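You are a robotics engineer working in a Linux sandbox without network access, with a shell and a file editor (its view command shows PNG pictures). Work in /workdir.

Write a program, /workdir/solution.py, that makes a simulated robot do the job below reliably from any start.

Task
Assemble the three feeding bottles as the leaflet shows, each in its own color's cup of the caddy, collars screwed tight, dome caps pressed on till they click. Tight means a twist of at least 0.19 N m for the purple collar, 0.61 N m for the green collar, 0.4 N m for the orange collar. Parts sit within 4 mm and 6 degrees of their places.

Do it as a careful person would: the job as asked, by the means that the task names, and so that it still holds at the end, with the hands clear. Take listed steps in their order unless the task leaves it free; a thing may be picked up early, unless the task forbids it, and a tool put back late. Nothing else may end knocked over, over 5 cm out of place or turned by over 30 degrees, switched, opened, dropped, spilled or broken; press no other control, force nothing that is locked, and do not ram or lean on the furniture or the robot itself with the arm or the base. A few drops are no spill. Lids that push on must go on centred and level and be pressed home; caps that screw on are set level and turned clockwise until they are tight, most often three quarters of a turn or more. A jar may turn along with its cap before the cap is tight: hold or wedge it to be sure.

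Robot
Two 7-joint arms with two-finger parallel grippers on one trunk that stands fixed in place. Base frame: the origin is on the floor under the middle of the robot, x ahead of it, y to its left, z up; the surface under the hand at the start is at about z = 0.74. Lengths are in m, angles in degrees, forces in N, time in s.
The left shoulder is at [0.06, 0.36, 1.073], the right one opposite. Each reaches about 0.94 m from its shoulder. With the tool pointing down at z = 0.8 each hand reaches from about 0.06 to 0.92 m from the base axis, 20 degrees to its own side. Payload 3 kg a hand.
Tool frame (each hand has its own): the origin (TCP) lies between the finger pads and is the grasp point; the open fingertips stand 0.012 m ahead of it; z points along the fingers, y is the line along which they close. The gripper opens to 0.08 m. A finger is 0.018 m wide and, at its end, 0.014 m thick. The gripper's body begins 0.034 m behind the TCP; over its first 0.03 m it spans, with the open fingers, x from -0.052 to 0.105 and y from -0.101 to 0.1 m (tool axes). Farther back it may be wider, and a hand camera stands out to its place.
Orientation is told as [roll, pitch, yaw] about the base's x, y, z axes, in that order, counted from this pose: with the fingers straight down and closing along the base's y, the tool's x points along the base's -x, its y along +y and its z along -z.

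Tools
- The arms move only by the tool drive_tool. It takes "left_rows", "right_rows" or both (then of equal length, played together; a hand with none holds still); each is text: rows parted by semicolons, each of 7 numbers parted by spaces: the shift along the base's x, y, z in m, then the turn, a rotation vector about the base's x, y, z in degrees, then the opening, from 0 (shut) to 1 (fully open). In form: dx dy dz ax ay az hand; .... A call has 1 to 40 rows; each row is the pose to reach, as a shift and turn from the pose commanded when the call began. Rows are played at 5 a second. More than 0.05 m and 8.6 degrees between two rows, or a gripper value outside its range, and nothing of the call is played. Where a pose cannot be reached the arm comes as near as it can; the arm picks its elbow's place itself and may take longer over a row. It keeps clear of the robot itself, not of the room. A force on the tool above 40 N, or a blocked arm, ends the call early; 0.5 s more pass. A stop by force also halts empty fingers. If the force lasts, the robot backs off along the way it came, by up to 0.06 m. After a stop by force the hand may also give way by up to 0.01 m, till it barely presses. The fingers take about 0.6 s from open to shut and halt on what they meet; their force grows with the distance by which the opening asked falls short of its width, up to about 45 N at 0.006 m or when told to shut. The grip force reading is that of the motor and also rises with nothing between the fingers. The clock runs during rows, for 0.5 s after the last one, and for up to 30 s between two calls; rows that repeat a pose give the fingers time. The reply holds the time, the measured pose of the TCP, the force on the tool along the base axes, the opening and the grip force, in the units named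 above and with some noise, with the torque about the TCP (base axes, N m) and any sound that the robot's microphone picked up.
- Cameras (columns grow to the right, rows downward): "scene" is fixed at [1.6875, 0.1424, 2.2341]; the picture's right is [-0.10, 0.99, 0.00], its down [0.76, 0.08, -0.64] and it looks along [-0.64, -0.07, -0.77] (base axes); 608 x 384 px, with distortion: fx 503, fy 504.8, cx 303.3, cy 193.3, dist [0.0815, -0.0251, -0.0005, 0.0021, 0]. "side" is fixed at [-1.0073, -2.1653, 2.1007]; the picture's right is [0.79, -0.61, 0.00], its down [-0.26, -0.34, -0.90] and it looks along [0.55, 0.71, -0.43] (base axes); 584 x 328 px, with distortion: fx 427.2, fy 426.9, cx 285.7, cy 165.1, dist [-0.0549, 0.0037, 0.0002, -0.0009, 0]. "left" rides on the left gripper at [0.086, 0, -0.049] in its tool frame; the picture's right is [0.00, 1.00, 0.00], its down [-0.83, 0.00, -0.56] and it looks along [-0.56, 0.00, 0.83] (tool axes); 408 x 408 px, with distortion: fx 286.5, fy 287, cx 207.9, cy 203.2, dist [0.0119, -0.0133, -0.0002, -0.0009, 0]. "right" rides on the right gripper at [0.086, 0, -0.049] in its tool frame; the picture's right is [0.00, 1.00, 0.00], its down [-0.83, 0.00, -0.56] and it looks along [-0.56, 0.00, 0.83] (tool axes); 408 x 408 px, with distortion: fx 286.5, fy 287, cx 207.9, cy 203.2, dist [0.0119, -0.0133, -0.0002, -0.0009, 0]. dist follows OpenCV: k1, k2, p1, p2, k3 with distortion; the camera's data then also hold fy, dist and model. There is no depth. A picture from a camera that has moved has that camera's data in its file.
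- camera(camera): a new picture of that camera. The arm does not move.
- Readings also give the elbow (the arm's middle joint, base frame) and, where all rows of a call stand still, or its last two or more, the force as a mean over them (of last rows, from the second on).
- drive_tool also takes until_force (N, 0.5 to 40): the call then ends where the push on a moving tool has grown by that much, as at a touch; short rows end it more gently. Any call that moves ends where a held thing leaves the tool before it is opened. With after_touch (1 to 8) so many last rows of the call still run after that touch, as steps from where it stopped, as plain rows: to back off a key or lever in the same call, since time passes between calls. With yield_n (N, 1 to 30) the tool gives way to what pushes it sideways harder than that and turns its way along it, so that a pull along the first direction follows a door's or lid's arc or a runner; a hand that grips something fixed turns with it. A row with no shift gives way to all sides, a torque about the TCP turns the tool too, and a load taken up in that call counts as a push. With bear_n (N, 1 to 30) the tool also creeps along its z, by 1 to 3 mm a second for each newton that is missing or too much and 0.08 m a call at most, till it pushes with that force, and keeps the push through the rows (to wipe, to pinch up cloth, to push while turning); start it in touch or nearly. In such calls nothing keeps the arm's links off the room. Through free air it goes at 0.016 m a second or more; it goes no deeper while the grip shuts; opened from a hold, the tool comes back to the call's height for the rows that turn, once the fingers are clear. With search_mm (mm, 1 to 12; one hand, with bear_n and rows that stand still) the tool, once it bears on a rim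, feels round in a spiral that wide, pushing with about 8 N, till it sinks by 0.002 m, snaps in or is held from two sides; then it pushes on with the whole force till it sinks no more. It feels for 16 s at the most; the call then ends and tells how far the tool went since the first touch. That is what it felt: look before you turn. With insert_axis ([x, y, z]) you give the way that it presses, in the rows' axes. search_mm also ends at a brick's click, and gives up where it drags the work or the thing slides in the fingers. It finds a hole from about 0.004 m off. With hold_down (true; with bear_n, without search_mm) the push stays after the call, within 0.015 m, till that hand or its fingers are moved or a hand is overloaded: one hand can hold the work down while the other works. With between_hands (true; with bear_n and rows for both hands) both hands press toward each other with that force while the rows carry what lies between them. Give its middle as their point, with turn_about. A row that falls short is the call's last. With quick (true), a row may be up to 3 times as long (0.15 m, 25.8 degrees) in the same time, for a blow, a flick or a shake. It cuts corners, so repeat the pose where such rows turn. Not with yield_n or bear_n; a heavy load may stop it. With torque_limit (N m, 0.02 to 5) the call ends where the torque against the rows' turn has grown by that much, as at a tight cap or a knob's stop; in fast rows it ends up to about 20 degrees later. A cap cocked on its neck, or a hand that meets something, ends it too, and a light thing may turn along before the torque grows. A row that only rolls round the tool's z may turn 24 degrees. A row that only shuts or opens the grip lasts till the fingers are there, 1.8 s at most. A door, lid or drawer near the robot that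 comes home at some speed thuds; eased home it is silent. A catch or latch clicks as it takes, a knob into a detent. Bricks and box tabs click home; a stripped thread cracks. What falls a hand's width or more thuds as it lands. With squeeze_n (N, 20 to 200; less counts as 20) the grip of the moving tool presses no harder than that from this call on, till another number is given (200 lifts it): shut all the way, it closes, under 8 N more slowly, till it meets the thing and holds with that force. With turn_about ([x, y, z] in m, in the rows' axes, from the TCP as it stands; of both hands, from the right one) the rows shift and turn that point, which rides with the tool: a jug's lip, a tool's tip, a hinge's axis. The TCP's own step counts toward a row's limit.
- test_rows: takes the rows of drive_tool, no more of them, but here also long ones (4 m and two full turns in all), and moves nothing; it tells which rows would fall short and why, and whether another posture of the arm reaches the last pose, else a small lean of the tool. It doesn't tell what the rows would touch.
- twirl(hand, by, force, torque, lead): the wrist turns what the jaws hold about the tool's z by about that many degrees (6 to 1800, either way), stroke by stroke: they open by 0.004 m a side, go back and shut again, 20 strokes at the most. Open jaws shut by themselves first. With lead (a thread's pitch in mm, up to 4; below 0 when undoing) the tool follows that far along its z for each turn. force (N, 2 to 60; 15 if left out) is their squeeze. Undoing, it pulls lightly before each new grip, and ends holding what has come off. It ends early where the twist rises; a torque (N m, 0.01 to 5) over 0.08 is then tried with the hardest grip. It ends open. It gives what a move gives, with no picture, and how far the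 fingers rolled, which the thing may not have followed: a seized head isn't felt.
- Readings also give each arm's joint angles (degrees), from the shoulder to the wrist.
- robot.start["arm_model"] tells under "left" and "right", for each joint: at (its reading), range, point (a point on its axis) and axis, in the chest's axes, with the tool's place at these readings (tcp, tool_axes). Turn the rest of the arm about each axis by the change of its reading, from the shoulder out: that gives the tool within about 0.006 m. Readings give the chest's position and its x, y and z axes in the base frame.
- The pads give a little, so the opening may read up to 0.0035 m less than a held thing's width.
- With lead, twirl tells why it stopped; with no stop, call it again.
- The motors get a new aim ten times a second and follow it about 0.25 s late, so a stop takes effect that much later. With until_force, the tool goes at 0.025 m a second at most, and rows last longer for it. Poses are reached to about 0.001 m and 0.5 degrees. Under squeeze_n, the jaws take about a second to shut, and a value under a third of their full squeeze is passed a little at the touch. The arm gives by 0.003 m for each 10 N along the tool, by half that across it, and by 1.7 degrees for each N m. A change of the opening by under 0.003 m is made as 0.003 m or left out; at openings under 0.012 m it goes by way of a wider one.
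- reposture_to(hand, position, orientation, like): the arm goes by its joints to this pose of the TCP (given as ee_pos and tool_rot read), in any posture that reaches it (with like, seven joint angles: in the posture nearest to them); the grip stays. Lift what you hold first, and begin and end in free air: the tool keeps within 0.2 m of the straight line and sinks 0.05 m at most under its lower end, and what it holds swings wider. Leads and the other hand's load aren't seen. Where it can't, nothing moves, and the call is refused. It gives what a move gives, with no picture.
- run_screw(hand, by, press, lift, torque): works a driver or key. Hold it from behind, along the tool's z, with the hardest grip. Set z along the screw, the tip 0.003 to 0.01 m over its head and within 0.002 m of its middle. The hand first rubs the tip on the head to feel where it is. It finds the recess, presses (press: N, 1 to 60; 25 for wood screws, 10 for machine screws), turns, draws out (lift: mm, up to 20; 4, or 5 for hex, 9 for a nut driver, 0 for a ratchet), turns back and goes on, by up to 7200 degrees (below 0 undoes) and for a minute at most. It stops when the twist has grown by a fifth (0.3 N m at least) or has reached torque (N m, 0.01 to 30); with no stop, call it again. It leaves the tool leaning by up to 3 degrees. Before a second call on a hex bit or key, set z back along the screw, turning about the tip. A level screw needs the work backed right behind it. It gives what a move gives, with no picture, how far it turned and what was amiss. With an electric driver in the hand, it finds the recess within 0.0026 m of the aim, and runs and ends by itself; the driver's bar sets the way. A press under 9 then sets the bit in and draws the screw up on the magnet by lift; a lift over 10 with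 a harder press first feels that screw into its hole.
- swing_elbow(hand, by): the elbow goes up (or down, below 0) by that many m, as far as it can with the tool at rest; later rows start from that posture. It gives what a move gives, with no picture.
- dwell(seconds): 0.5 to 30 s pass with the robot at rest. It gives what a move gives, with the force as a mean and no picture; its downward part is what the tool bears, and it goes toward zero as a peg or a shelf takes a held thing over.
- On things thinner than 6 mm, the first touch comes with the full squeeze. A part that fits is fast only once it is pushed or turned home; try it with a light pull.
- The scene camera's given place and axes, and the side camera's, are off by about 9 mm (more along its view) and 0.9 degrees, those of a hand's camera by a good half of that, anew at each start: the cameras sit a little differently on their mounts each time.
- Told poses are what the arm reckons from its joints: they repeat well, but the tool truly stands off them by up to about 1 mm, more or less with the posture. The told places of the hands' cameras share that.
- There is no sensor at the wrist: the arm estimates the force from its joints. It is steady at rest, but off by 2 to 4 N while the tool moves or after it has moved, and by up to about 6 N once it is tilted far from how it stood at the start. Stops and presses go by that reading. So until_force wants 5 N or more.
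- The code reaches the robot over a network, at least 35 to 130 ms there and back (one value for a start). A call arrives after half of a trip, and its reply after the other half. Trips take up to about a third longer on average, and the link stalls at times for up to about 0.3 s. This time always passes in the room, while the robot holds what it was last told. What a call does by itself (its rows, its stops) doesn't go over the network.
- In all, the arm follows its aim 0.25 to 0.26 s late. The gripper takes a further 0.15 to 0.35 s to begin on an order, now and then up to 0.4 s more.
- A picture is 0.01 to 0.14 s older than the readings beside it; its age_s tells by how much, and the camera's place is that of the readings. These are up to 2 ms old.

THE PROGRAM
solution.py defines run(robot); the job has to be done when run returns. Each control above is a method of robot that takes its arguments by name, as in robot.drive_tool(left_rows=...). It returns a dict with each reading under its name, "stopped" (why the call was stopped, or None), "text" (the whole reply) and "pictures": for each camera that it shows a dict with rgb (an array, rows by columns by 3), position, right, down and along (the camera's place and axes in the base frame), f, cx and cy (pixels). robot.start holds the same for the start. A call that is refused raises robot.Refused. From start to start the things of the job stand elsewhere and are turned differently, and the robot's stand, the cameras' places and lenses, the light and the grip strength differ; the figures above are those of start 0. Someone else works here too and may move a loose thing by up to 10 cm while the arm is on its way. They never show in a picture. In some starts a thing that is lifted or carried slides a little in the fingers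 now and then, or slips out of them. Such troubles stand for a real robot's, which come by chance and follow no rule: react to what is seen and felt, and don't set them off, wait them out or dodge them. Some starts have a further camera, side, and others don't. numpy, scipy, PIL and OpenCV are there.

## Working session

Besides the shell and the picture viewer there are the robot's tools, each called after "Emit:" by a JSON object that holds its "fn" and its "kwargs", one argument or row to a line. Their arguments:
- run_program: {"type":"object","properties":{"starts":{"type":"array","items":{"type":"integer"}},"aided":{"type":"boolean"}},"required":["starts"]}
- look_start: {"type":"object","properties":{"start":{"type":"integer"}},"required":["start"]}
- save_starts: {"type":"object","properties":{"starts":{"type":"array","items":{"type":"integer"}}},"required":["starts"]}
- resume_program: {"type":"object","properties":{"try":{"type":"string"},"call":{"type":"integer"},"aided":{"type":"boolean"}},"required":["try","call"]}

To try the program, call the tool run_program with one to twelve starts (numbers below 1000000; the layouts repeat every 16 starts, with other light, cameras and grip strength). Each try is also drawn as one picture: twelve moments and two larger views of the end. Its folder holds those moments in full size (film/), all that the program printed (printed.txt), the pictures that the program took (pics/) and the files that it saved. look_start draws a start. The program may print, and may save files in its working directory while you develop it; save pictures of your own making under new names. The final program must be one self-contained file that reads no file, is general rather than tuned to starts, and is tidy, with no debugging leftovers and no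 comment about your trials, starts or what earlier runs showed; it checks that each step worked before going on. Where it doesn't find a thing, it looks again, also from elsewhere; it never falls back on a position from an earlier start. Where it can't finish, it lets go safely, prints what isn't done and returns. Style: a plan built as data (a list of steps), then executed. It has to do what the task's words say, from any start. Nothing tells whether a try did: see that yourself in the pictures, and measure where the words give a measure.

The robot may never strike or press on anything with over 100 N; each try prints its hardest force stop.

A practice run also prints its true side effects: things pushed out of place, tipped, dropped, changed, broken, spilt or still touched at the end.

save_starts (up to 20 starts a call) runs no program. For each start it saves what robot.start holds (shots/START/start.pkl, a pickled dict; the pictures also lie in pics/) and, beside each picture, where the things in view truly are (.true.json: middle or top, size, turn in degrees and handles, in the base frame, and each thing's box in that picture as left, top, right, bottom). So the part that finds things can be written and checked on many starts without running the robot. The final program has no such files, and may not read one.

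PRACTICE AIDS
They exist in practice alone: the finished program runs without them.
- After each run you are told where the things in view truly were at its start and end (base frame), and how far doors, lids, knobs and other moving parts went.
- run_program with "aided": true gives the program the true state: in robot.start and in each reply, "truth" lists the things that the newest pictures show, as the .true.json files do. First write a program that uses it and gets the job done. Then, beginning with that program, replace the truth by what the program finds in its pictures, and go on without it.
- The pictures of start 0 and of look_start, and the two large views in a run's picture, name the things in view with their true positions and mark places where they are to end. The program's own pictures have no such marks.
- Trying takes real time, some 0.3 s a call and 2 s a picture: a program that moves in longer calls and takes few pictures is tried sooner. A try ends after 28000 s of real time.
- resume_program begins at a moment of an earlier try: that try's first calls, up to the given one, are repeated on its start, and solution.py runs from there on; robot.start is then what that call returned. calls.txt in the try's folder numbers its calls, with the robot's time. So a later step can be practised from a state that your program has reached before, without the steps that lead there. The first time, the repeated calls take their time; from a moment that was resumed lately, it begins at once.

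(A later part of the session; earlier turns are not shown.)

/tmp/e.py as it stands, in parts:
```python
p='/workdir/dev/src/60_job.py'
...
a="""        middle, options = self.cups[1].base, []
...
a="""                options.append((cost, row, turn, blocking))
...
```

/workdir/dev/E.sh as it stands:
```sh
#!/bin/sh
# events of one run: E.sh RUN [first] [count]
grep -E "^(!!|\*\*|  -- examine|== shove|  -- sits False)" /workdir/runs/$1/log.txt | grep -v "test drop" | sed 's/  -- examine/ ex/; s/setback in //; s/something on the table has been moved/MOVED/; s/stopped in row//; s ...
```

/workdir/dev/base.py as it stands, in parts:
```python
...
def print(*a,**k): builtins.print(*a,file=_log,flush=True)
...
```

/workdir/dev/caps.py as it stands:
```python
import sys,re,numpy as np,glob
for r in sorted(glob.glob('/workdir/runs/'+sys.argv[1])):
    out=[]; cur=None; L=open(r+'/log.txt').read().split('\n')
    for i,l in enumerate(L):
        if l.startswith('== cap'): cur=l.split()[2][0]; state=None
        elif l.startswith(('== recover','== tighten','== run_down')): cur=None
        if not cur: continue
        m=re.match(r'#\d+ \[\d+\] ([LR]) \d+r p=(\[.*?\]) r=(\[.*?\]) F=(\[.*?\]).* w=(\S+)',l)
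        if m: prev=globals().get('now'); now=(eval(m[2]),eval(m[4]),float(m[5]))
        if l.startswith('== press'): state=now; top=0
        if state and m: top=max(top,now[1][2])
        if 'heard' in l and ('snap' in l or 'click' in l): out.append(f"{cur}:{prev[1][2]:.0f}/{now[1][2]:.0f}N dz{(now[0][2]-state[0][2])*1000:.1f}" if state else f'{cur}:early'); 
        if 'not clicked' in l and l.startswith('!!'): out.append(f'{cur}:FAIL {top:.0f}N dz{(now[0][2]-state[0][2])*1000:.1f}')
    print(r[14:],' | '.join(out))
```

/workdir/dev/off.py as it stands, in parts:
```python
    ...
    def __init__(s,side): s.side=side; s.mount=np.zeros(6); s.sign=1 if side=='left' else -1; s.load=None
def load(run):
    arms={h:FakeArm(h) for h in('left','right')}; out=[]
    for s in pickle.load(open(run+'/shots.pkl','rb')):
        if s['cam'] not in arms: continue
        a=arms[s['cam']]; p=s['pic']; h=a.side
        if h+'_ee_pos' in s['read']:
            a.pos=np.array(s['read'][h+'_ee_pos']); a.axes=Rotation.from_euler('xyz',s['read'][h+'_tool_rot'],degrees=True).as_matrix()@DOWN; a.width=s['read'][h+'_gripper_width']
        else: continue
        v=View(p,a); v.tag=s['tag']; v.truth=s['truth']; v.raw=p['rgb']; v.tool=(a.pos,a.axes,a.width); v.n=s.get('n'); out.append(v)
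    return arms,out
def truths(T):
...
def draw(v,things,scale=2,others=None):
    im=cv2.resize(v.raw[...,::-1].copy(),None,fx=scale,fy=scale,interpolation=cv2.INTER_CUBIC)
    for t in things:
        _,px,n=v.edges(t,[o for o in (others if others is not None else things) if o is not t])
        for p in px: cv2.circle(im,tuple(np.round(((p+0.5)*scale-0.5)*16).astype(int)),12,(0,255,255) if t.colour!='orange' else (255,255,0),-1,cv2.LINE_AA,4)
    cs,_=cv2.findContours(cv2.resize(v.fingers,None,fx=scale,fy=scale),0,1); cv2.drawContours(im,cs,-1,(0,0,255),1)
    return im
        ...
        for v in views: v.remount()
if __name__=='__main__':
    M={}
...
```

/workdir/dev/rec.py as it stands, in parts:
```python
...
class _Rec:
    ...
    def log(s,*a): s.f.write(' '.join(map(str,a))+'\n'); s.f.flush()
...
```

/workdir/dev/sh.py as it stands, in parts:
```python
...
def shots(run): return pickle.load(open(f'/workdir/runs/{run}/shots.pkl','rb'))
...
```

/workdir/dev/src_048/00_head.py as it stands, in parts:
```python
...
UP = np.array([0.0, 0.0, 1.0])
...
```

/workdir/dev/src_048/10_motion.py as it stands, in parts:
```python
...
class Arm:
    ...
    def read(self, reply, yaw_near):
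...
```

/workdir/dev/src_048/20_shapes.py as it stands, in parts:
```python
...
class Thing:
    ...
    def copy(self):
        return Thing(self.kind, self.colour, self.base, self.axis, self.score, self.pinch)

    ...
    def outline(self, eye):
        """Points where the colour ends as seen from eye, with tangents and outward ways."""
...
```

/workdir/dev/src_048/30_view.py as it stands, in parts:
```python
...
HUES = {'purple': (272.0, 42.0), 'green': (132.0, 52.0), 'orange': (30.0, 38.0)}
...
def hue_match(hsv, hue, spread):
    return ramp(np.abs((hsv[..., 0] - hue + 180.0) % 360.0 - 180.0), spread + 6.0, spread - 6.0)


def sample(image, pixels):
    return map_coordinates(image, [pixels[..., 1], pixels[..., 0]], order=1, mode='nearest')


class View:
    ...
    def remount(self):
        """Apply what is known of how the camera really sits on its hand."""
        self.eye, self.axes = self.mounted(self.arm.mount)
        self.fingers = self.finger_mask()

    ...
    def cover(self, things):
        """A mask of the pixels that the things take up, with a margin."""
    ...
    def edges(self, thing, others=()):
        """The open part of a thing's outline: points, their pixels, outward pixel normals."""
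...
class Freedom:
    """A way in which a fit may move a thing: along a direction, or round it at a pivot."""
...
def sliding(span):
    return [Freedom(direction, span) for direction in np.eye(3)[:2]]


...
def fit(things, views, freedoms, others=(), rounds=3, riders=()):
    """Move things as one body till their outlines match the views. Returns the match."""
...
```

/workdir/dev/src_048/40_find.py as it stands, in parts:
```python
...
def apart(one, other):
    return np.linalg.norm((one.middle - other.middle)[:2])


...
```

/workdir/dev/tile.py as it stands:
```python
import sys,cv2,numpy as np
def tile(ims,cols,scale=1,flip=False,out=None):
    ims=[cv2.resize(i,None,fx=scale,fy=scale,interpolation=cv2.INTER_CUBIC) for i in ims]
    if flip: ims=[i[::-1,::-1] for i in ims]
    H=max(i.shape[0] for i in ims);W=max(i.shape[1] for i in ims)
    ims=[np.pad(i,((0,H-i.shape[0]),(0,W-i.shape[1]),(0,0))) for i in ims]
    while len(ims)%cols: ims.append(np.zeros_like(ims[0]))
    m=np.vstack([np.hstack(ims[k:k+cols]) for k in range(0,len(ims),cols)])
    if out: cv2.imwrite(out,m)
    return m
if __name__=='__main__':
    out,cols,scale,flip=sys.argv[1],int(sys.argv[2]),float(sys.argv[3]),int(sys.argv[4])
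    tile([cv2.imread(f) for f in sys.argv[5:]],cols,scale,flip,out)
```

```bash
cd /workdir; wc -l solution.py; python dev/caps.py '049_*'; dev/E.sh 049_start412; n=$(grep -n '== cap orange' runs/049_start412/log.txt | head -1 | cut -d: -f1); tail -n +$n runs/049_start412/log.txt | sed -E 's/ q=\[[^]]*\]//' | cut -c1-190 | head -110
```

```text
2271 solution.py
049_start412 p:9/12N dz-1.2 | g:23/25N dz-6.1 | o:FAIL 29N dz-3.6
 -- sits False 1v nipple [ 0.657 -0.0521 0.8499] lean=0.0 s=0.75 err=[ 2. -0.1 0.5] tilt=0
 -- sits False 1v purple collar [ 0.5729 -0.0558 0.8436] lean=0.0 s=0.72 err=[ 2.9 -0.8 -0.5] tilt=0
 -- sits False 1v orange collar [ 0.7441 -0.0507 0.8588] lean=0.4 s=0.63 err=[3. 0.3 8.7] tilt=0
 -- sits False 1v purple dome [ 0.5753 -0.0538 0.8629] lean=0.2 s=0.97 err=[2.3 0.3 1.4] tilt=0
!! cap the orange dome has not clicked
 ex False orange [ 0.72 -0.05 0.89] 
 ex False orange [0.74 0. 0.85] 
 ex False orange [ 0.727 -0.04 0.887] 
!! cap no dome is in sight
 ex False orange [ 0.72 -0.05 0.89] 
 ex False orange [0.74 0. 0.85] 
 ex False orange [ 0.727 -0.04 0.887] 
!! cap no dome is in sight
 ex False orange [ 0.808 -0.002 0.87 ] 
 ex True orange [ 0.738 -0.049 0.855] orange assembly [ 0.7405 -0.0533 0.7491] lean=0.0 s=0.82 err=[ 1.5 -1.3 0.1] tilt=0
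 ex True orange [ 0.737 -0.087 0.809] orange assembly [ 0.7403 -0.0529 0.7501] lean=0.0 s=0.70 err=[ 1.3 -0.9 1.1] tilt=0
 -- sits False 1v orange collar [ 0.7417 -0.0539 0.8437] lean=0.0 s=0.62 err=[ 0.7 -1.9 -0.4] tilt=0
!! cap no dome is in sight
 ex False orange [ 0.72 -0.05 0.89] 
 ex True orange [0.74 0. 0.85] orange dome [ 0.7505 -0.0632 0.7797] lean=133.0 s=0.68 err=[ -5.4 -12.6 -116.2] tilt=0
== cap orange
== take right orange dome
#699 [1046] R 1r p=[0.6586, -0.0498, 0.9428] r=[0.0, 0.0, 27.3] F=[-2.6, 0.1, -0.9] Tz=-0.19 w=0.067 
#700 [1048] R 6r p=[0.5825, -0.2112, 0.9441] r=[-0.1, -0.3, 16.2] F=[-1.1, -0.2, -1.1] Tz=-0.1 w=0.067 
#701 pic 98 right
  -- sight True orange dome [ 0.5814 -0.2114  0.74  ] lean=0.0 s=0.51 err=[ 0.4 -1.4  0.5] tilt=0
#702 [1055] R 34r p=[0.5819, -0.2112, 0.8113] r=[-0.1, -0.3, 16.3] F=[-1.1, 1.5, -0.5] Tz=0.01 w=0.067 {'until_force': 10.0}
#703 [1056] R 4r p=[0.581, -0.2113, 0.811] r=[-0.1, -0.3, 16.3] F=[-1.1, 1.0, -0.6] Tz=-0.05 w=0.067 
#704 pic 99 right
  -- sight True orange dome [ 0.5822 -0.2107  0.74  ] lean=0.0 s=0.57 err=[ 1.2 -0.7  0.5] tilt=0
#705 [1058] R 4r p=[0.5819, -0.2109, 0.8111] r=[-0.1, -0.3, 16.3] F=[-0.9, 1.1, -0.5] Tz=-0.07 w=0.067 
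#706 [1061] R 12r p=[0.582, -0.2105, 0.765] r=[0.0, -0.3, 16.3] F=[-1.5, 0.0, -0.5] Tz=0.05 w=0.067 {'until_force': 6.0}
#707 [1063] R 4r p=[0.5821, -0.2104, 0.7651] r=[0.0, -0.3, 16.3] F=[-1.5, 0.0, -0.9] Tz=0.04 w=0.0446 {'squeeze_n': 20}
== put_on right orange
#708 [1066] R 5r p=[0.5827, -0.2103, 0.9479] r=[-0.1, -0.3, 16.3] F=[-0.4, 2.2, -0.2] Tz=-0.15 w=0.0446 
#709 [1068] R 7r p=[0.7457, -0.048, 0.949] r=[0.1, -0.2, 24.7] F=[-1.6, 0.1, 0.0] Tz=-0.12 w=0.0446 
#710 pic 100 right
  -- see_held orange dome [ 0.7464 -0.0497  0.925 ] lean=0.1 s=0.68 err=[ 1.5 -0.8  1.5] tilt=0 in tool [ 0.2 -1.9 24. ] [-0.3  0. ]
  -- sight True orange collar [ 0.7432 -0.0525  0.8437] lean=0.0 s=0.76 err=[ 3.2 -1.5 -0.4] tilt=0
  -- aim_point [ 0.7432 -0.0525  0.8437] 
#711 [1069] R 2r p=[0.7431, -0.0501, 0.9254] r=[0.1, -0.3, 24.7] F=[-1.1, 0.4, -0.9] Tz=-0.01 w=0.0446 
#712 [1070] R 5r p=[0.7427, -0.0514, 0.8968] r=[0.1, -0.1, 24.7] F=[-1.7, -0.8, -1.6] Tz=-0.03 w=0.048 
#713 [1072] R 4r p=[0.7428, -0.0504, 0.8976] r=[0.1, -0.1, 24.7] F=[-2.4, -0.8, -1.9] Tz=-0.12 w=0.048 
#714 [1073] R 4r p=[0.7428, -0.0504, 0.8927] r=[0.0, -0.1, 24.7] F=[-1.6, -0.2, -2.7] Tz=-0.12 w=0.048 {'until_force': 6.0}
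    >> stopped in row 4 (right hand): touch
#715 [1074] R 4r p=[0.7428, -0.0504, 0.8927] r=[0.0, -0.1, 24.7] F=[-1.7, 0.0, -2.8] Tz=-0.14 w=0.048 {'squeeze_n': 200}
== press right 30.0
#716 [1075] R 2r p=[0.7427, -0.0503, 0.8925] r=[0.0, -0.1, 24.7] F=[-1.9, -0.3, 1.6] Tz=-0.13 w=0.048 
#717 [1076] R 2r p=[0.7426, -0.0504, 0.8924] r=[0.1, -0.2, 24.7] F=[-1.5, -0.3, 4.3] Tz=-0.17 w=0.048 
#718 [1077] R 2r p=[0.7432, -0.05, 0.8923] r=[0.0, -0.1, 24.7] F=[-2.9, -0.9, 8.2] Tz=-0.15 w=0.048 
#719 [1078] R 2r p=[0.7431, -0.0501, 0.8923] r=[0.1, -0.2, 24.7] F=[-2.3, -0.7, 12.0] Tz=-0.14 w=0.048 
#720 [1079] R 2r p=[0.7434, -0.0499, 0.8925] r=[0.1, -0.2, 24.7] F=[-2.8, -0.9, 15.3] Tz=-0.15 w=0.048 
#721 [1080] R 2r p=[0.744, -0.0497, 0.8921] r=[0.2, -0.2, 24.7] F=[-3.4, -1.4, 19.4] Tz=-0.14 w=0.048 
#722 [1081] R 2r p=[0.7446, -0.0495, 0.8916] r=[0.3, -0.4, 24.6] F=[-1.9, -1.8, 21.7] Tz=-0.17 w=0.048 
#723 [1082] R 2r p=[0.7455, -0.0491, 0.8912] r=[0.6, -0.6, 24.6] F=[-1.5, -0.9, 24.4] Tz=-0.16 w=0.048 
#724 [1083] R 2r p=[0.7458, -0.0488, 0.8903] r=[0.8, -0.6, 24.7] F=[-1.1, -0.8, 26.4] Tz=-0.09 w=0.048 
#725 [1084] R 2r p=[0.7454, -0.0484, 0.8891] r=[1.0, -0.7, 24.7] F=[-1.3, -0.1, 28.6] Tz=-0.15 w=0.048 
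#726 [1085] R 4r p=[0.7423, -0.0505, 0.8894] r=[0.0, -0.2, 24.7] F=[-1.1, 1.8, 0.1] Tz=-0.21 w=0.048 
#727 [1087] R 4r p=[0.742, -0.0505, 0.8891] r=[0.0, -0.2, 24.7] F=[-2.0, 1.4, -1.8] Tz=-0.18 w=0.0521 
#728 [1089] R 4r p=[0.742, -0.0505, 0.8891] r=[0.0, -0.2, 24.7] F=[-2.1, 1.5, -1.9] Tz=-0.17 w=0.0639 
!! setback in cap the orange dome has not clicked
PRINT orange dome clicked on: the orange dome has not clicked
== recover
#729 [1090] R 2r p=[0.7425, -0.0504, 0.9789] r=[0.0, -0.3, 24.7] F=[-1.3, -0.3, -1.4] Tz=-0.13 w=0.0639 
#730 [1093] R 16r p=[0.3493, -0.4998, 1.0991] r=[-0.1, -0.2, 0.4] F=[-1.2, 0.7, -0.9] Tz=-0.13 w=0.0639 
#731 [1095] L 6r p=[0.4, 0.3301, 1.1395] r=[0.2, -0.2, 0.0] F=[-1.1, 0.9, 2.5] Tz=-0.07 w=0.08 
#731 [1095] R 6r p=[0.4004, -0.3297, 1.1407] r=[0.0, -0.2, 0.3] F=[-1.2, 0.1, -1.1] Tz=-0.13 w=0.0639 
#732 pic 101 left
#733 pic 102 right
#734 [1099] L 13r p=[0.62, 0.2998, 1.1202] r=[0.2, -0.2, -90.0] F=[0.3, 0.6, -0.2] Tz=-0.17 w=0.08 
#734 [1099] R 13r p=[0.6201, -0.3008, 1.1196] r=[0.0, -0.2, 90.2] F=[-1.0, 1.3, -1.0] Tz=-0.1 w=0.0639 
#735 pic 103 left
#736 pic 104 right
#737 [1105] L 21r p=[0.6196, 0.1867, 1.1204] r=[-0.1, -0.1, 72.3] F=[0.5, 0.2, 0.6] Tz=-0.16 w=0.08 
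#737 [1105] R 21r p=[0.6196, -0.1861, 1.1209] r=[0.2, -0.3, -72.0] F=[-2.3, -0.7, -0.5] Tz=-0.17 w=0.0639 
#738 [1106] L 2r p=[0.6196, 0.1802, 1.1199] r=[-0.1, -0.1, 80.0] F=[-1.0, 1.5, 1.1] Tz=-0.18 w=0.08 
#738 [1106] R 2r p=[0.6194, -0.1797, 1.121] r=[0.2, -0.3, -79.8] F=[-1.1, 0.8, -0.2] Tz=-0.06 w=0.0639 
#739 pic 105 left
#740 pic 106 right
#741 [1109] L 10r p=[0.3509, 0.5005, 1.1] r=[-0.1, -0.2, 0.1] F=[-0.8, 0.6, 0.5] Tz=-0.06 w=0.08 
#741 [1109] R 10r p=[0.3494, -0.5002, 1.0993] r=[0.0, 0.0, 0.3] F=[-1.3, 0.9, -0.7] Tz=-0.21 w=0.0639 
#742 [1112] R 1r p=[0.3503, -0.5004, 1.1002] r=[-0.1, 0.0, 0.3] F=[-0.5, 1.0, -0.9] Tz=-0.19 w=0.0639 {'hand': 'right', 'by': 0.3}
    >> right hand out of reach, approached as far as the arm can: row 1
#743 [1115] R 14r p=[0.6869, -0.0875, 1.0239] r=[0.1, -0.2, 50.6] F=[-2.3, 0.3, -1.3] Tz=-0.09 w=0.0639 
#744 [1116] R 2r p=[0.6868, -0.0883, 1.0244] r=[0.1, -0.3, 50.5] F=[-2.6, 0.8, -1.4] Tz=-0.09 w=0.0639 
#745 [1117] R 2r p=[0.6888, -0.0884, 1.025] r=[0.1, -0.3, 50.5] F=[-2.7, 1.0, -1.9] Tz=-0.15 w=0.0639 
#746 pic 107 right
#747 [1119] R 7r p=[0.6893, -0.0882, 1.0254] r=[0.0, -0.2, 155.5] F=[-1.8, 0.6, 0.2] Tz=-0.05 w=0.0639 
#748 [1120] R 3r p=[0.7652, -0.0711, 1.0243] r=[0.0, -0.3, 155.3] F=[-2.3, 0.6, -1.3] Tz=-0.1 w=0.0639 
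#749 pic 108 right
#750 [1122] R 8r p=[0.7647, -0.0712, 1.0241] r=[0.1, -0.3, 2.2] F=[-3.3, -0.3, -1.8] Tz=-0.09 w=0.0639 
#751 [1124] R 4r p=[0.7652, -0.0716, 1.025] r=[0.0, -0.5, -54.7] F=[-1.1, 0.1, -1.0] Tz=-0.11 w=0.0639 
#752 [1125] R 4r p=[0.6906, -0.0091, 1.025] r=[0.0, -0.5, -54.7] F=[-3.1, 1.7, -0.6] Tz=-0.19 w=0.0639 
#753 pic 109 right
  -- examine False orange [ 0.72 -0.05  0.89] 
#754 [1153] R 17r p=[0.7103, -0.04, 0.9845] r=[-0.1, -0.2, 53.2] F=[-1.2, -0.6, -1.1] Tz=0.0 w=0.0639 
#755 [1154] R 2r p=[0.7101, -0.0398, 0.9847] r=[-0.1, -0.2, 53.2] F=[-1.3, -0.6, -1.0] Tz=0.0 w=0.0639 
#756 [1155] R 2r p=[0.7101, -0.0398, 0.9846] r=[-0.1, -0.2, 53.2] F=[-1.2, -0.4, -1.0] Tz=0.0 w=0.0639 
#757 pic 110 right
#758 [1157] R 7r p=[0.7099, -0.0395, 0.9853] r=[0.1, 0.0, 158.1] F=[-1.9, -1.0, -1.4] Tz=-0.18 w=0.0639 
#759 [1158] R 3r p=[0.7737, -0.0246, 0.9841] r=[0.1, -0.1, 158.0] F=[-2.6, 1.1, -0.4] Tz=-0.03 w=0.0639 
#760 pic 111 right
#761 [1160] R 8r p=[0.7738, -0.0255, 0.9841] r=[-0.1, 0.1, 5.3] F=[-1.1, -0.8, -1.1] Tz=-0.15 w=0.0639 
#762 [1162] R 4r p=[0.7732, -0.0247, 0.9848] r=[0.0, -0.3, -51.8] F=[-1.3, 0.9, -0.3] Tz=-0.03 w=0.0639 
#763 [1163] R 4r p=[0.7094, 0.0391, 0.9852] r=[-0.1, -0.2, -51.7] F=[-1.1, 0.0, -1.8] Tz=-0.13 w=0.0639 
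#764 pic 112 right
  -- examine False orange [0.74 0.   0.85] 
#765 [1192] R 3r p=[0.7099, 0.0385, 1.0797] r=[0.1, -0.3, -51.3] F=[-1.1, 0.5, -0.2] Tz=-0.13 w=0.0639 
#766 [1195] L 11r p=[0.4189, 0.2606, 1.1191] r=[0.0, -0.1, 75.0] F=[-0.1, 0.1, -0.4] Tz=-0.11 w=0.08 
#766 [1195] R 11r p=[0.42, -0.2597, 1.1204] r=[0.0, -0.2, -74.9] F=[-2.5, 0.7, -0.2] Tz=-0.17 w=0.0639 
#767 pic 113 left
#768 pic 114 right
#769 [1198] L 11r p=[0.5804, 0.2196, 1.0998] r=[0.1, -0.2, -0.1] F=[-0.1, 0.4, 0.5] Tz=-0.13 w=0.08 
#769 [1198] R 11r p=[0.5805, -0.2193, 1.0996] r=[-0.2, 0.0, 0.0] F=[-1.8, 0.0, -1.6] Tz=-0.1 w=0.0639 
#770 pic 115 left
#771 pic 116 right
#772 [1202] L 18r p=[0.7599, 0.3599, 1.0804] r=[0.1, -0.3, -130.1] F=[-1.9, -1.0, 0.1] Tz=-0.29 w=0.08 
#772 [1202] R 18r p=[0.7596, -0.3608, 1.08] r=[0.1, -0.3, 130.1] F=[-2.2, 0.8, -1.7] Tz=0.01 w=0.0639 
#773 pic 117 left
#774 pic 118 right
#775 [1205] L 9r p=[0.4198, 0.4003, 1.1196] r=[0.1, -0.1, -90.2] F=[-0.3, 0.7, 1.0] Tz=-0.11 w=0.08 
#775 [1205] R 9r p=[0.4194, -0.3994, 1.1197] r=[0.1, -0.4, 90.3] F=[-1.5, -0.8, 1.2] Tz=-0.06 w=0.0639 
#776 pic 119 left
#777 pic 120 right
#778 [1208] L 12r p=[0.3497, 0.4999, 1.1009] r=[0.1, -0.5, 0.2] F=[0.2, 0.6, 0.4] Tz=-0.07 w=0.08 
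#778 [1208] R 12r p=[0.3504, -0.4996, 1.1007] r=[0.1, -0.2, 0.2] F=[-1.9, 0.6, -1.7] Tz=-0.01 w=0.0639 
#779 [1211] R 1r p=[0.3506, -0.5001, 1.1005] r=[0.1, -0.1, 0.4] F=[-1.2, 0.5, -1.9] Tz=-0.05 w=0.0639 {'hand': 'right', 'by': 0.3}
    >> right hand out of reach, approached as far as the arm can: row 1
#780 [1215] R 15r p=[0.6942, -0.078, 1.0215] r=[-0.1, -0.1, 50.6] F=[-1.9, -0.3, 0.2] Tz=-0.06 w=0.0639 
#781 [1216] R 2r p=[0.6942, -0.0784, 1.0218] r=[-0.1, -0.1, 51.1] F=[-2.0, -0.3, 0.0] Tz=-0.09 w=0.0639 
```

```bash
cd /workdir; python dev/caps.py '04[1-4]_*'
```

```text
041_start12 p:12/16N dz-5.9 | g:14/16N dz-6.5 | o:17/19N dz-1.5
041_start15 p:10/14N dz-1.4 | g:16/18N dz-1.3 | o:16/19N dz-7.5
041_start2 p:13/16N dz-1.7 | g:17/19N dz-1.3
041_start3 p:15/19N dz-1.4
041_start9 p:10/14N dz-1.4
042_start200 p:17/20N dz-6.5 | g:11/15N dz-1.3 | o:20/24N dz-1.6
042_start201 p:14/17N dz-1.5 | g:16/19N dz-6.7 | o:17/22N dz-1.6
042_start202 p:14/16N dz-7.6 | g:29/21N dz-13.0 | o:17/21N dz-1.2
042_start203 p:20/22N dz-1.5 | g:15/18N dz-7.1 | o:17/20N dz-5.6
042_start204 p:12/16N dz-6.4 | g:7/10N dz-6.7 | o:12/16N dz-1.7
042_start205 p:16/20N dz-1.4 | g:18/22N dz-1.4 | o:13/15N dz-1.4
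042_start206 p:14/19N dz-1.4 | g:20/23N dz-7.9 | o:18/21N dz-1.5
042_start207 p:23/13N dz-12.1 | g:17/20N dz-1.4 | o:9/13N dz-1.4
042_start208 p:13/17N dz-6.7 | g:19/22N dz-1.5 | o:19/21N dz-1.5
042_start209 p:9/9N dz-1.2 | g:18/21N dz-1.3 | o:18/21N dz-1.4
042_start210 p:15/17N dz-1.5 | g:16/18N dz-6.6 | o:14/18N dz-1.6
042_start211 p:16/20N dz-6.7 | g:16/20N dz-1.8 | o:16/19N dz-7.1
043_start212 p:15/18N dz-1.7 | g:14/17N dz-1.2 | o:16/20N dz-1.5
043_start213 p:16/17N dz-7.1 | g:13/16N dz-1.4 | o:17/20N dz-1.1
043_start214 p:FAIL 34N dz-4.5 | p:12/13N dz-1.9 | g:FAIL 33N dz-1.4 | g:FAIL 31N dz-2.0 | g:12/14N dz-1.3 | o:13/17N dz-1.3
043_start215 p:19/22N dz-6.8 | g:17/20N dz-1.3 | o:FAIL 32N dz-4.4 | o:14/16N dz-1.3
043_start216 p:16/20N dz-6.2 | g:11/16N dz-1.4 | o:20/24N dz-6.6
043_start217 p:20/22N dz-1.2 | g:21/23N dz-1.3 | o:20/22N dz-1.4
043_start218 p:10/14N dz-6.6 | g:16/18N dz-1.6 | o:18/22N dz-1.5
043_start219 p:11/14N dz-6.4 | g:8/18N dz-7.8 | o:13/19N dz-1.2
043_start220 p:11/16N dz-7.0 | g:22/25N dz-1.5 | o:18/20N dz-6.8
043_start221 p:13/16N dz-1.5 | g:20/24N dz-2.4 | o:FAIL 32N dz-2.4 | o:24/26N dz-1.5
043_start222 p:16/20N dz-1.3 | g:10/12N dz-7.5 | o:20/25N dz-1.7
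043_start223 p:12/15N dz-1.4 | g:18/21N dz-1.2 | o:18/21N dz-4.2
044_start224 p:17/21N dz-6.5 | g:12/16N dz-1.5 | o:15/20N dz-1.3
044_start225 p:16/18N dz-1.2 | g:14/15N dz-1.4 | o:14/17N dz-1.6
044_start226 p:15/18N dz-1.6 | g:18/21N dz-1.5 | o:14/17N dz-1.3
044_start227 p:22/25N dz-2.2 | g:14/16N dz-6.1 | o:11/14N dz-1.3
044_start228 p:15/20N dz-1.3 | g:17/19N dz-7.0 | o:21/25N dz-1.5
044_start229 p:17/12N dz-7.9 | g:15/6N dz-8.0 | o:12/15N dz-6.3
044_start230 p:13/17N dz-6.4 | g:14/18N dz-1.6 | o:12/15N dz-1.4
044_start231 p:10/14N dz-1.5 | g:10/13N dz-6.7 | o:12/16N dz-1.6
044_start232 p:19/24N dz-1.9 | g:12/15N dz-1.5 | o:15/19N dz-1.2
044_start233 p:21/26N dz-1.4 | g:18/21N dz-1.6 | o:20/23N dz-5.5
044_start242 p:11/14N dz-1.4 | g:18/21N dz-1.3 | o:12/15N dz-1.4
044_start243 p:14/17N dz-4.9 | g:18/21N dz-6.4 | o:17/21N dz-6.6
```

```bash
cd /workdir; grep -n "align_cameras" runs/049_start412/log.txt | cut -c1-250; grep -E "^(!!|PRINT|== (cap|press|tighten|shift|shove|seat)|  -- examine|    >> heard)" runs/049_start412/log.txt | tail -n 48 | cut -c1-150; cat > dev/d4.py <<'E'
from off import *
arms,V=load('/workdir/runs/049_start412')
last=None
for k,v in enumerate(V):
    for t in v.truth or []:
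        if t['name']=='orange dome cap':
            cur=(t['centre'],t['tilt'])
            if cur!=last: print(k,v.n,v.tag,cur,[ (x['centre'],x['tilt']) for x in v.truth if x['name']=='orange collar'])
            last=cur
tile([cv2.resize(V[k].raw[...,::-1],None,fx=1,fy=1) for k in (100,107,108,109,110,111)],3,1,True,'../v/a.png')
E
cd dev; python d4.py
```

```text
65:  -- align_cameras [[2.97, -3.75, -2.24, 0.14, -0.07, 0.23], [1.35, -1.98, 5.57, -0.11, -0.63, 0.52]]
  -- examine False orange [0.74 0.   0.85] 
  -- examine False orange [ 0.727 -0.04   0.887] 
== cap orange
!! setback in cap no dome is in sight
PRINT orange dome clicked on: no dome is in sight
  -- examine False orange [ 0.72 -0.05  0.89] 
  -- examine False orange [0.74 0.   0.85] 
  -- examine False orange [ 0.727 -0.04   0.887] 
== cap orange
!! setback in cap no dome is in sight
PRINT orange dome clicked on: no dome is in sight
  -- examine False orange [ 0.808 -0.002  0.87 ] 
  -- examine True orange [ 0.738 -0.049  0.855] orange assembly [ 0.7405 -0.0533  0.7491] lean=0.0 s=0.82 err=[ 1.5 -1.3  0.1] tilt=0
  -- examine True orange [ 0.737 -0.087  0.809] orange assembly [ 0.7403 -0.0529  0.7501] lean=0.0 s=0.70 err=[ 1.3 -0.9  1.1] tilt=0
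== tighten orange
== seat assembly orange
    >> heard: snap
== cap orange
!! setback in cap no dome is in sight
PRINT orange dome clicked on: no dome is in sight
  -- examine False orange [ 0.72 -0.05  0.89] 
  -- examine True orange [0.74 0.   0.85] orange dome [ 0.7505 -0.0632  0.7797] lean=133.0 s=0.68 err=[  -5.4  -12.6 -116.2] tilt=0
== cap orange
== shift orange dome
== shove orange dome
!! setback in shove the orange dome cannot be reached
PRINT orange dome clicked on: the orange dome cannot be reached
  -- examine True orange [ 0.72 -0.05  0.89] orange dome [ 0.7506 -0.0661  0.7797] lean=133.0 s=0.53 err=[  -5.1  -11.5 -116.2] tilt=0
== cap orange
== shift orange dome
== shove orange dome
!! setback in shove the orange dome cannot be reached
PRINT orange dome clicked on: the orange dome cannot be reached
  -- examine True orange [ 0.72 -0.05  0.89] orange dome [ 0.7395 -0.046   0.7611] lean=87.1 s=0.50 err=[  -1.2  -14.5 -119.9] tilt=0
== cap orange
== shift orange dome
== shove orange dome
!! setback in shove the orange dome cannot be reached
PRINT orange dome clicked on: the orange dome cannot be reached
  -- examine False orange [ 0.72 -0.05  0.89] 
  -- examine True orange [0.74 0.   0.85] orange dome [ 0.7503 -0.0632  0.7797] lean=133.0 s=0.74 err=[  -5.6  -12.7 -116.2] tilt=0
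== cap orange
== shift orange dome
== shove orange dome
!! setback in shove the orange dome cannot be reached
PRINT orange dome clicked on: the orange dome cannot be reached
  -- examine True orange [ 0.72 -0.05  0.89] orange dome [ 0.7506 -0.0661  0.7797] lean=133.0 s=0.51 err=[  -5.1  -11.2 -116.2] tilt=0
PRINT Not done: orange dome clicked on
0 4  ([0.581, -0.21, 0.76], 0) [([0.5, -0.264, 0.752], 0)]
100 710 put_on ([0.745, -0.049, 0.944], 0) [([0.74, -0.051, 0.856], 0)]
101 732 recover ([0.739, -0.052, 0.883], 0) [([0.739, -0.052, 0.856], 0)]
174 935 seat ([0.522, -0.051, 1.113], 1) [([0.522, -0.05, 1.087], 1)]
175 950 put_on ([0.742, -0.052, 0.932], 1) [([0.742, -0.052, 0.907], 1)]
176 961 put_on ([0.741, -0.052, 0.882], 0) [([0.741, -0.052, 0.856], 0)]
```

View /workdir/v/a.png

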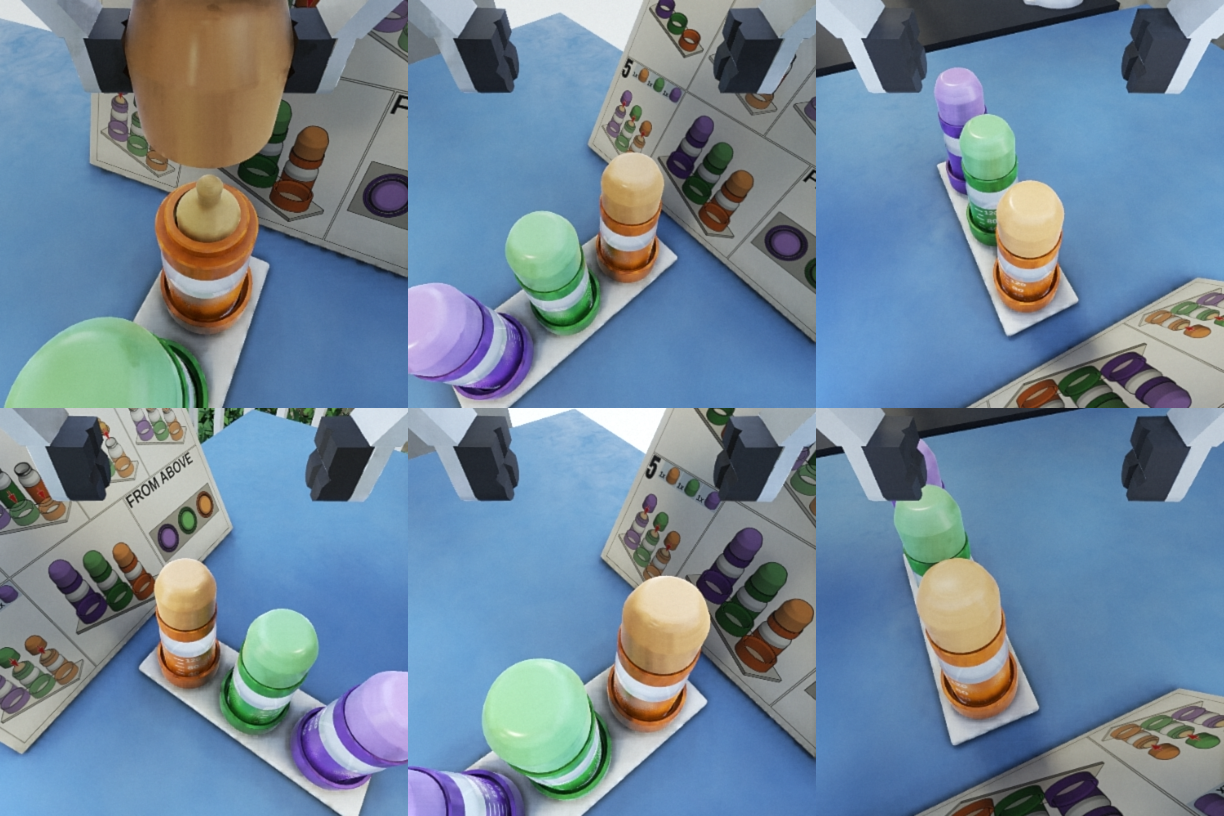

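```bash
cd /workdir/dev; cat > d5.py <<'E'
from off import *
arms,V=load('/workdir/runs/049_start412')
for a,m in zip(arms.values(),[[2.97,-3.75,-2.24,0.14,-0.07,0.23],[1.35,-1.98,5.57,-0.11,-0.63,0.52]]): a.mount=np.r_[np.array(m[:3])/1000,np.radians(m[3:])]
for v in V: v.remount()
T=truths(V[108].truth)
print([str(t) for t in T])
dome=[t for t in T if t.sort==('dome','orange')][0]; known=[t for t in T if t is not dome]
ims=[]
for k in (107,108,109,110,111,112):
    v=V[k]; c=dome.copy(); s=fit([c],[v],sliding(0.005)+[Freedom(UP,0.008)],known)
    _,px,n=v.edges(c,known)
    print(k,round(s,2),(c.base-dome.base)*1000,len(px),len(c.outline(v.eye)[0]),'in',np.mean(sample(v.tint['orange'],px-2.2*n)).round(2),'out',np.mean(sample(v.tint['orange'],px+2.2*n)).round(2),'sat in/out',np.median(sample(v.saturation,px-3*n)).round(2),np.median(sample(v.saturation,px+3*n)).round(2))
    if k<110:
        ims.append(draw(v,[c],1,known))
for k in (107,108,109): ims.append(cv2.cvtColor((V[k].tint['orange']*255).astype(np.uint8),cv2.COLOR_GRAY2BGR))
for ks in ((107,108,109),(110,111,112)):
    c=dome.copy(); print(fit([c],[V[k] for k in ks],sliding(0.005)+[Freedom(UP,0.008)],known),(c.base-dome.base)*1000)
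tile(ims,3,1,True,'../v/a.png')
E
python d5.py; sed -n '/^== recover/,$p' ../runs/049_start412/log.txt | grep -n "take_stock" | head
```

```text
['purple cup', 'green cup', 'orange cup', 'purple bottle', 'nipple', 'green bottle', 'nipple', 'orange bottle', 'nipple', 'purple collar', 'purple dome', 'green collar', 'green dome', 'orange collar', 'orange dome']
107 0.31 [ 0.2  -2.32  3.77] 64 104 in 0.36 out 0.05 sat in/out 0.26 0.09
108 0.35 [ 2.81 -2.48  3.66] 56 100 in 0.35 out 0.0 sat in/out 0.29 0.42
109 0.21 [0.53 0.29 3.93] 64 104 in 0.31 out 0.1 sat in/out 0.25 0.09
110 0.18 [ 0.17 -2.24  3.23] 63 104 in 0.27 out 0.09 sat in/out 0.27 0.07
111 0.44 [ 0.8  -1.67  2.22] 56 104 in 0.44 out 0.0 sat in/out 0.32 0.42
112 0.33 [ 2.1  -2.4   1.32] 67 104 in 0.34 out 0.01 sat in/out 0.27 0.13
0.2846879371247449 [ 1.44 -1.25  2.01]
0.27736951391734405 [ 1.45 -1.53  2.55]
79:  -- take_stock 0 loose, missing [('dome', 'orange')] cup green cup [ 0.6565 -0.054   0.749 ] lean=0.0 s=0.80 err=[ 1.5 -0.   0. ] tilt=0
158:  -- take_stock 0 loose, missing [('dome', 'orange')] cup green cup [ 0.6566 -0.0541  0.749 ] lean=0.0 s=0.80 err=[ 1.6 -0.1  0. ] tilt=0
240:  -- take_stock 1 loose, missing [('dome', 'orange')] cup green cup [ 0.6567 -0.0541  0.749 ] lean=0.0 s=0.84 err=[ 1.7 -0.1  0. ] tilt=0
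364:  -- take_stock 1 loose, missing [] cup green cup [ 0.6572 -0.0539  0.749 ] lean=0.0 s=0.80 err=[2.2 0.1 0. ] tilt=0
402:  -- take_stock 1 loose, missing [] cup green cup [ 0.6569 -0.054   0.749 ] lean=0.0 s=0.79 err=[ 1.9 -0.   0. ] tilt=0
441:  -- take_stock 1 loose, missing [] cup green cup [ 0.6571 -0.0537  0.749 ] lean=0.0 s=0.79 err=[2.1 0.3 0. ] tilt=0
492:  -- take_stock 1 loose, missing [] cup green cup [ 0.6571 -0.0539  0.749 ] lean=0.0 s=0.79 err=[2.1 0.1 0. ] tilt=0
530:  -- take_stock 1 loose, missing [] cup green cup [ 0.6571 -0.054   0.749 ] lean=0.0 s=0.79 err=[2.1 0.  0. ] tilt=0
```

View /workdir/v/a.png

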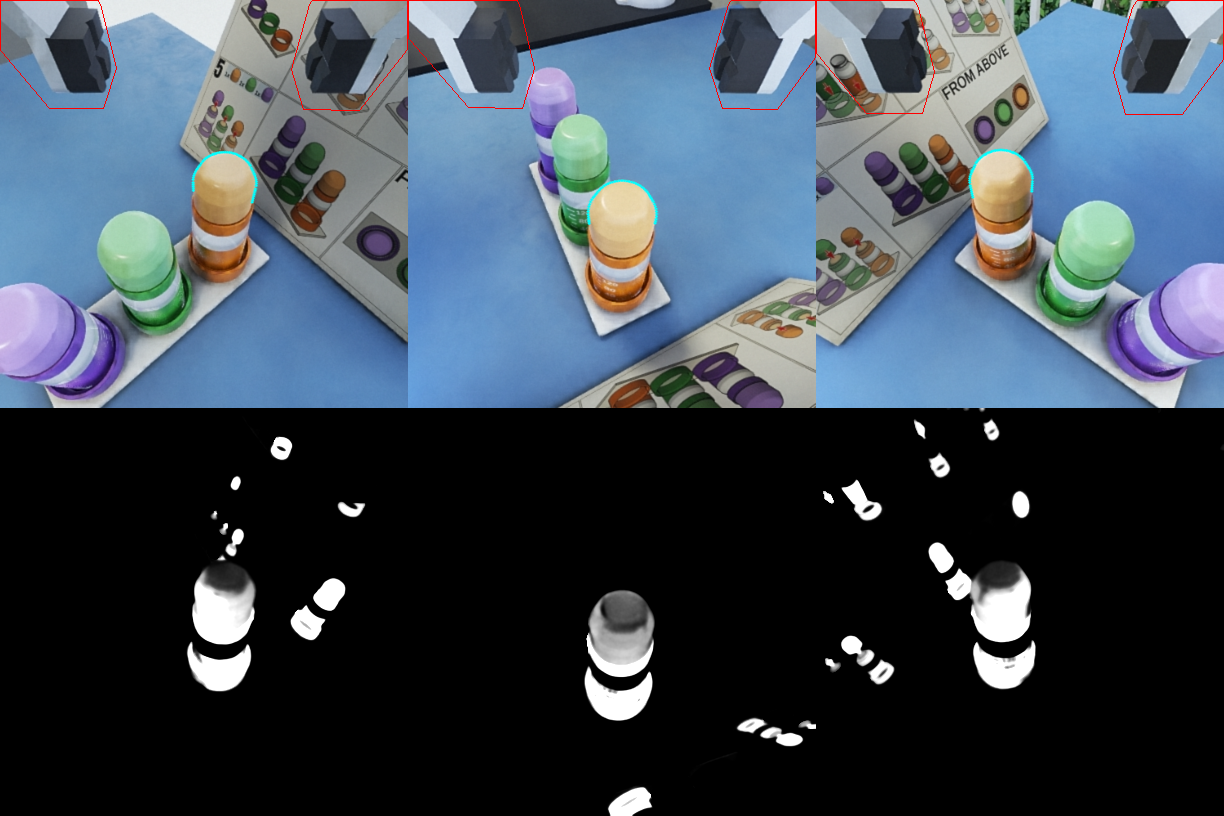

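```bash
cd /workdir/dev; cat > d6.py <<'E'
from off import *
import re, multiprocessing as mp
def mounts(r,arms):
    m=re.findall(r'-- align_cameras (\[\[.*\]\])',open(r+'/log.txt').read())
    if not m: return False
    for a,x in zip(arms.values(),eval(m[-1])): a.mount=np.r_[np.array(x[:3])/1000,np.radians(x[3:])]
    return True
def one(r):
    arms,V=load(r)
    if not mounts(r,arms): return None
    ins={'seat':[],'table':[],'nip':[]}; bg=[]
    for v in V:
        v.remount(); T=truths(v.truth); hsv=cv2.cvtColor(v.rgb.astype(np.float32),cv2.COLOR_RGB2HSV)
        for t in T:
            key='nip' if t.kind=='nipple' else ('seat' if 0.85<t.base[2]<0.865 else 'table' if t.base[2]<0.745 else None) if t.sort==('dome','orange') else None
            if not key: continue
            if key=='nip' and any(o.kind=='dome' and apart(o,t)<0.01 for o in T): continue
            _,px,n=v.edges(t,T)
            if len(px)>40 and np.linalg.norm(v.eye-t.middle)<0.35:
                q=px-5*n; ins[key].append([np.median(sample(hsv[...,k],q)) for k in range(3)])
        # bright, weakly saturated, orange-hued pixels away from orange things
        m=(hue_match(hsv,*HUES['orange'])>0.5)&(v.cover([t for t in T if t.colour=='orange'])==0)&(v.fingers==0)
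        if v.truth and not any(x['tilt']>10 for x in v.truth):
            for lo,hi in((0.3,0.6),(0.6,0.8),(0.8,2)):
                s=hsv[...,1][m&(hsv[...,2]>lo)&(hsv[...,2]<=hi)]
                if len(s)>1500: bg.append((lo,np.median(s)))
    bg=np.array(bg)
    f=lambda a:(np.round(np.percentile(np.array(a)[:,1],[0,50]),2).tolist(),round(float(np.array(a)[np.argmin(np.array(a)[:,1]),2]),2)) if a else None
    return r[14:],f(ins['seat']),f(ins['table']),f(ins['nip']),[np.round(np.percentile(bg[bg[:,0]==lo,1],[50,90]),2).tolist() if (bg[:,0]==lo).any() else None for lo in(0.3,0.6,0.8)]
if __name__=='__main__':
    R=sorted(glob.glob('/workdir/runs/04[2349]_*'))
    with mp.Pool(4) as p:
        for o in p.imap(one,R): print(*o)
E
nproc; free -g | head -2; OMP_NUM_THREADS=1 timeout 570 python d6.py
```

```text
2
               total        used        free      shared  buff/cache   available
Mem:               3           0           3           0           0           3
042_start200 ([0.36, 0.36], 0.71) ([0.41, 0.48], 0.5) ([0.44, 0.47], 0.58) [[0.09, 0.14], [0.1, 0.15], None]
042_start201 ([0.39, 0.39], 0.93) ([0.39, 0.48], 0.56) ([0.19, 0.49], 0.48) [[0.09, 0.14], [0.1, 0.12], [0.03, 0.04]]
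042_start202 ([0.37, 0.37], 0.86) ([0.42, 0.45], 0.82) ([0.43, 0.47], 0.82) [[0.09, 0.16], [0.06, 0.07], [0.04, 0.06]]
042_start203 ([0.41, 0.41], 0.88) ([0.43, 0.46], 0.74) ([0.42, 0.48], 0.8) [[0.07, 0.11], [0.06, 0.08], [0.04, 0.05]]
042_start204 ([0.38, 0.38], 0.81) ([0.41, 0.48], 0.79) ([0.29, 0.49], 0.69) [[0.17, 0.23], [0.11, 0.14], [0.09, 0.11]]
042_start205 ([0.44, 0.44], 0.72) ([0.42, 0.48], 0.65) ([0.45, 0.53], 0.69) [[0.13, 0.17], [0.08, 0.11], [0.07, 0.09]]
042_start206 ([0.49, 0.49], 0.54) ([0.52, 0.53], 0.7) ([0.41, 0.53], 0.4) [[0.11, 0.14], [0.08, 0.09], [0.07, 0.07]]
042_start207 ([0.52, 0.52], 0.69) ([0.5, 0.55], 0.76) ([0.4, 0.52], 0.78) [[0.1, 0.15], [0.06, 0.07], [0.04, 0.05]]
```

```bash
cd /workdir/dev; pkill -f d6.py; python - <<'E'
s=open('off.py').read()
s=s.replace("def load(run):","def load(run,keep=None):").replace("    for s in pickle.load(open(run+'/shots.pkl','rb')):\n        if s['cam'] not in arms: continue\n","    for i,s in enumerate(pickle.load(open(run+'/shots.pkl','rb'))):\n        if s['cam'] not in arms or (keep and not keep(i,s)): continue\n")
open('off.py','w').write(s)
s=open('d6.py').read()
s=s.replace("arms,V=load(r)\n","arms,V=load(r,lambda i,s:i%5==0 or any(t['name']=='orange dome cap' and 0.87<t['centre'][2]<0.89 for t in s['truth'] or []) and i%1==0)\n")
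s=s.replace("""    with mp.Pool(4) as p:
        for o in p.imap(one,R): print(*o)""","""    for r in R[8:]: print(*one(r),flush=True)""")
open('d6.py','w').write(s)
E
OMP_NUM_THREADS=1 timeout 560 python d6.py
```

```text
042_start208 ([0.44, 0.44], 0.85) ([0.45, 0.49], 0.77) ([0.38, 0.49], 0.48) [[0.1, 0.13], [0.08, 0.11], None]
042_start209 ([0.52, 0.52], 0.77) ([0.44, 0.49], 0.46) ([0.37, 0.52], 0.66) [[0.1, 0.16], [0.13, 0.16], [0.1, 0.13]]
042_start210 ([0.1, 0.26], 0.99) ([0.37, 0.44], 0.8) ([0.35, 0.42], 0.76) [[0.1, 0.34], [0.02, 0.16], [0.01, 0.01]]
042_start211 ([0.43, 0.43], 0.83) ([0.42, 0.43], 0.55) ([0.28, 0.46], 0.7) [[0.09, 0.27], [0.09, 0.12], [0.09, 0.11]]
043_start212 ([0.36, 0.36], 0.85) ([0.48, 0.48], 0.83) ([0.44, 0.49], 0.79) [[0.12, 0.17], [0.08, 0.11], [0.05, 0.07]]
043_start213 ([0.42, 0.42], 0.74) ([0.45, 0.47], 0.72) ([0.45, 0.5], 0.71) [[0.07, 0.13], [0.07, 0.12], [0.1, 0.12]]
043_start214 ([0.32, 0.32], 1.01) ([0.41, 0.41], 1.01) ([0.34, 0.41], 0.63) [[0.09, 0.12], [0.09, 0.17], [0.05, 0.07]]
043_start215 ([0.23, 0.27], 0.96) ([0.4, 0.43], 0.62) ([0.38, 0.43], 0.71) [[0.09, 0.22], [0.05, 0.07], [0.03, 0.05]]
043_start216 ([0.26, 0.26], 0.85) ([0.42, 0.43], 0.79) ([0.32, 0.48], 0.71) [[0.05, 0.07], [0.03, 0.05], None]
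043_start217 ([0.36, 0.36], 0.75) ([0.43, 0.46], 0.72) ([0.46, 0.49], 0.49) [[0.09, 0.17], [0.06, 0.09], None]
043_start218 ([0.42, 0.42], 0.69) ([0.5, 0.52], 0.62) ([0.39, 0.51], 0.38) [[0.16, 0.19], [0.15, 0.21], None]
043_start219 ([0.33, 0.33], 0.8) ([0.37, 0.4], 0.79) ([0.38, 0.47], 0.65) [[0.13, 0.29], [0.06, 0.08], None]
043_start220 ([0.45, 0.45], 0.87) ([0.44, 0.5], 0.84) ([0.41, 0.47], 0.66) [[0.1, 0.22], [0.05, 0.07], None]
043_start221 ([0.42, 0.44], 0.79) ([0.51, 0.53], 0.6) ([0.43, 0.51], 0.63) [[0.12, 0.14], [0.1, 0.13], [0.1, 0.1]]
043_start222 ([0.45, 0.45], 0.73) ([0.48, 0.5], 0.81) ([0.38, 0.49], 0.52) [[0.11, 0.16], [0.08, 0.13], [0.09, 0.11]]
043_start223 ([0.46, 0.46], 0.76) None ([0.41, 0.48], 0.74) [[0.1, 0.13], [0.06, 0.08], [0.05, 0.06]]
044_start224 ([0.44, 0.44], 0.81) ([0.48, 0.52], 0.73) ([0.27, 0.51], 0.7) [[0.08, 0.12], [0.07, 0.08], [0.03, 0.03]]
044_start225 ([0.4, 0.4], 0.87) ([0.42, 0.44], 0.88) ([0.41, 0.46], 0.82) [[0.08, 0.31], [0.04, 0.05], [0.03, 0.04]]
044_start226 ([0.38, 0.38], 0.82) ([0.52, 0.52], 0.6) ([0.43, 0.48], 0.67) [[0.08, 0.11], [0.05, 0.08], [0.04, 0.04]]
044_start227 ([0.43, 0.43], 0.93) ([0.47, 0.48], 0.78) ([0.44, 0.47], 0.65) [[0.09, 0.28], [0.06, 0.09], [0.05, 0.08]]
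044_start228 ([0.43, 0.43], 0.82) None ([0.34, 0.5], 0.52) [[0.11, 0.18], [0.09, 0.1], None]
044_start229 ([0.45, 0.45], 0.84) ([0.48, 0.5], 0.73) ([0.47, 0.52], 0.64) [[0.11, 0.13], [0.09, 0.12], None]
044_start230 ([0.4, 0.4], 0.78) ([0.47, 0.47], 0.81) ([0.34, 0.44], 0.5) [[0.13, 0.23], [0.05, 0.06], None]
044_start231 ([0.39, 0.39], 0.78) ([0.48, 0.53], 0.59) ([0.46, 0.5], 0.67) [[0.12, 0.14], [0.06, 0.12], None]
044_start232 ([0.23, 0.23], 0.83) ([0.43, 0.45], 0.72) ([0.36, 0.43], 0.72) [[0.11, 0.15], [0.08, 0.12], None]
044_start233 ([0.41, 0.41], 0.78) ([0.47, 0.5], 0.55) ([0.52, 0.54], 0.54) [[0.08, 0.11], [0.08, 0.1], None]
044_start242 ([0.58, 0.58], 0.61) ([0.51, 0.51], 0.46) ([0.45, 0.55], 0.31) [[0.09, 0.12], [0.07, 0.08], [0.05, 0.07]]
044_start243 ([0.35, 0.35], 0.74) None ([0.4, 0.51], 0.65) [[0.14, 0.21], [0.14, 0.21], [0.11, 0.11]]
049_start412 ([0.2, 0.27], 0.85) ([0.32, 0.39], 0.79) ([0.24, 0.4], 0.78) [[0.1, 0.18], [0.06, 0.11], [0.1, 0.11]]
```

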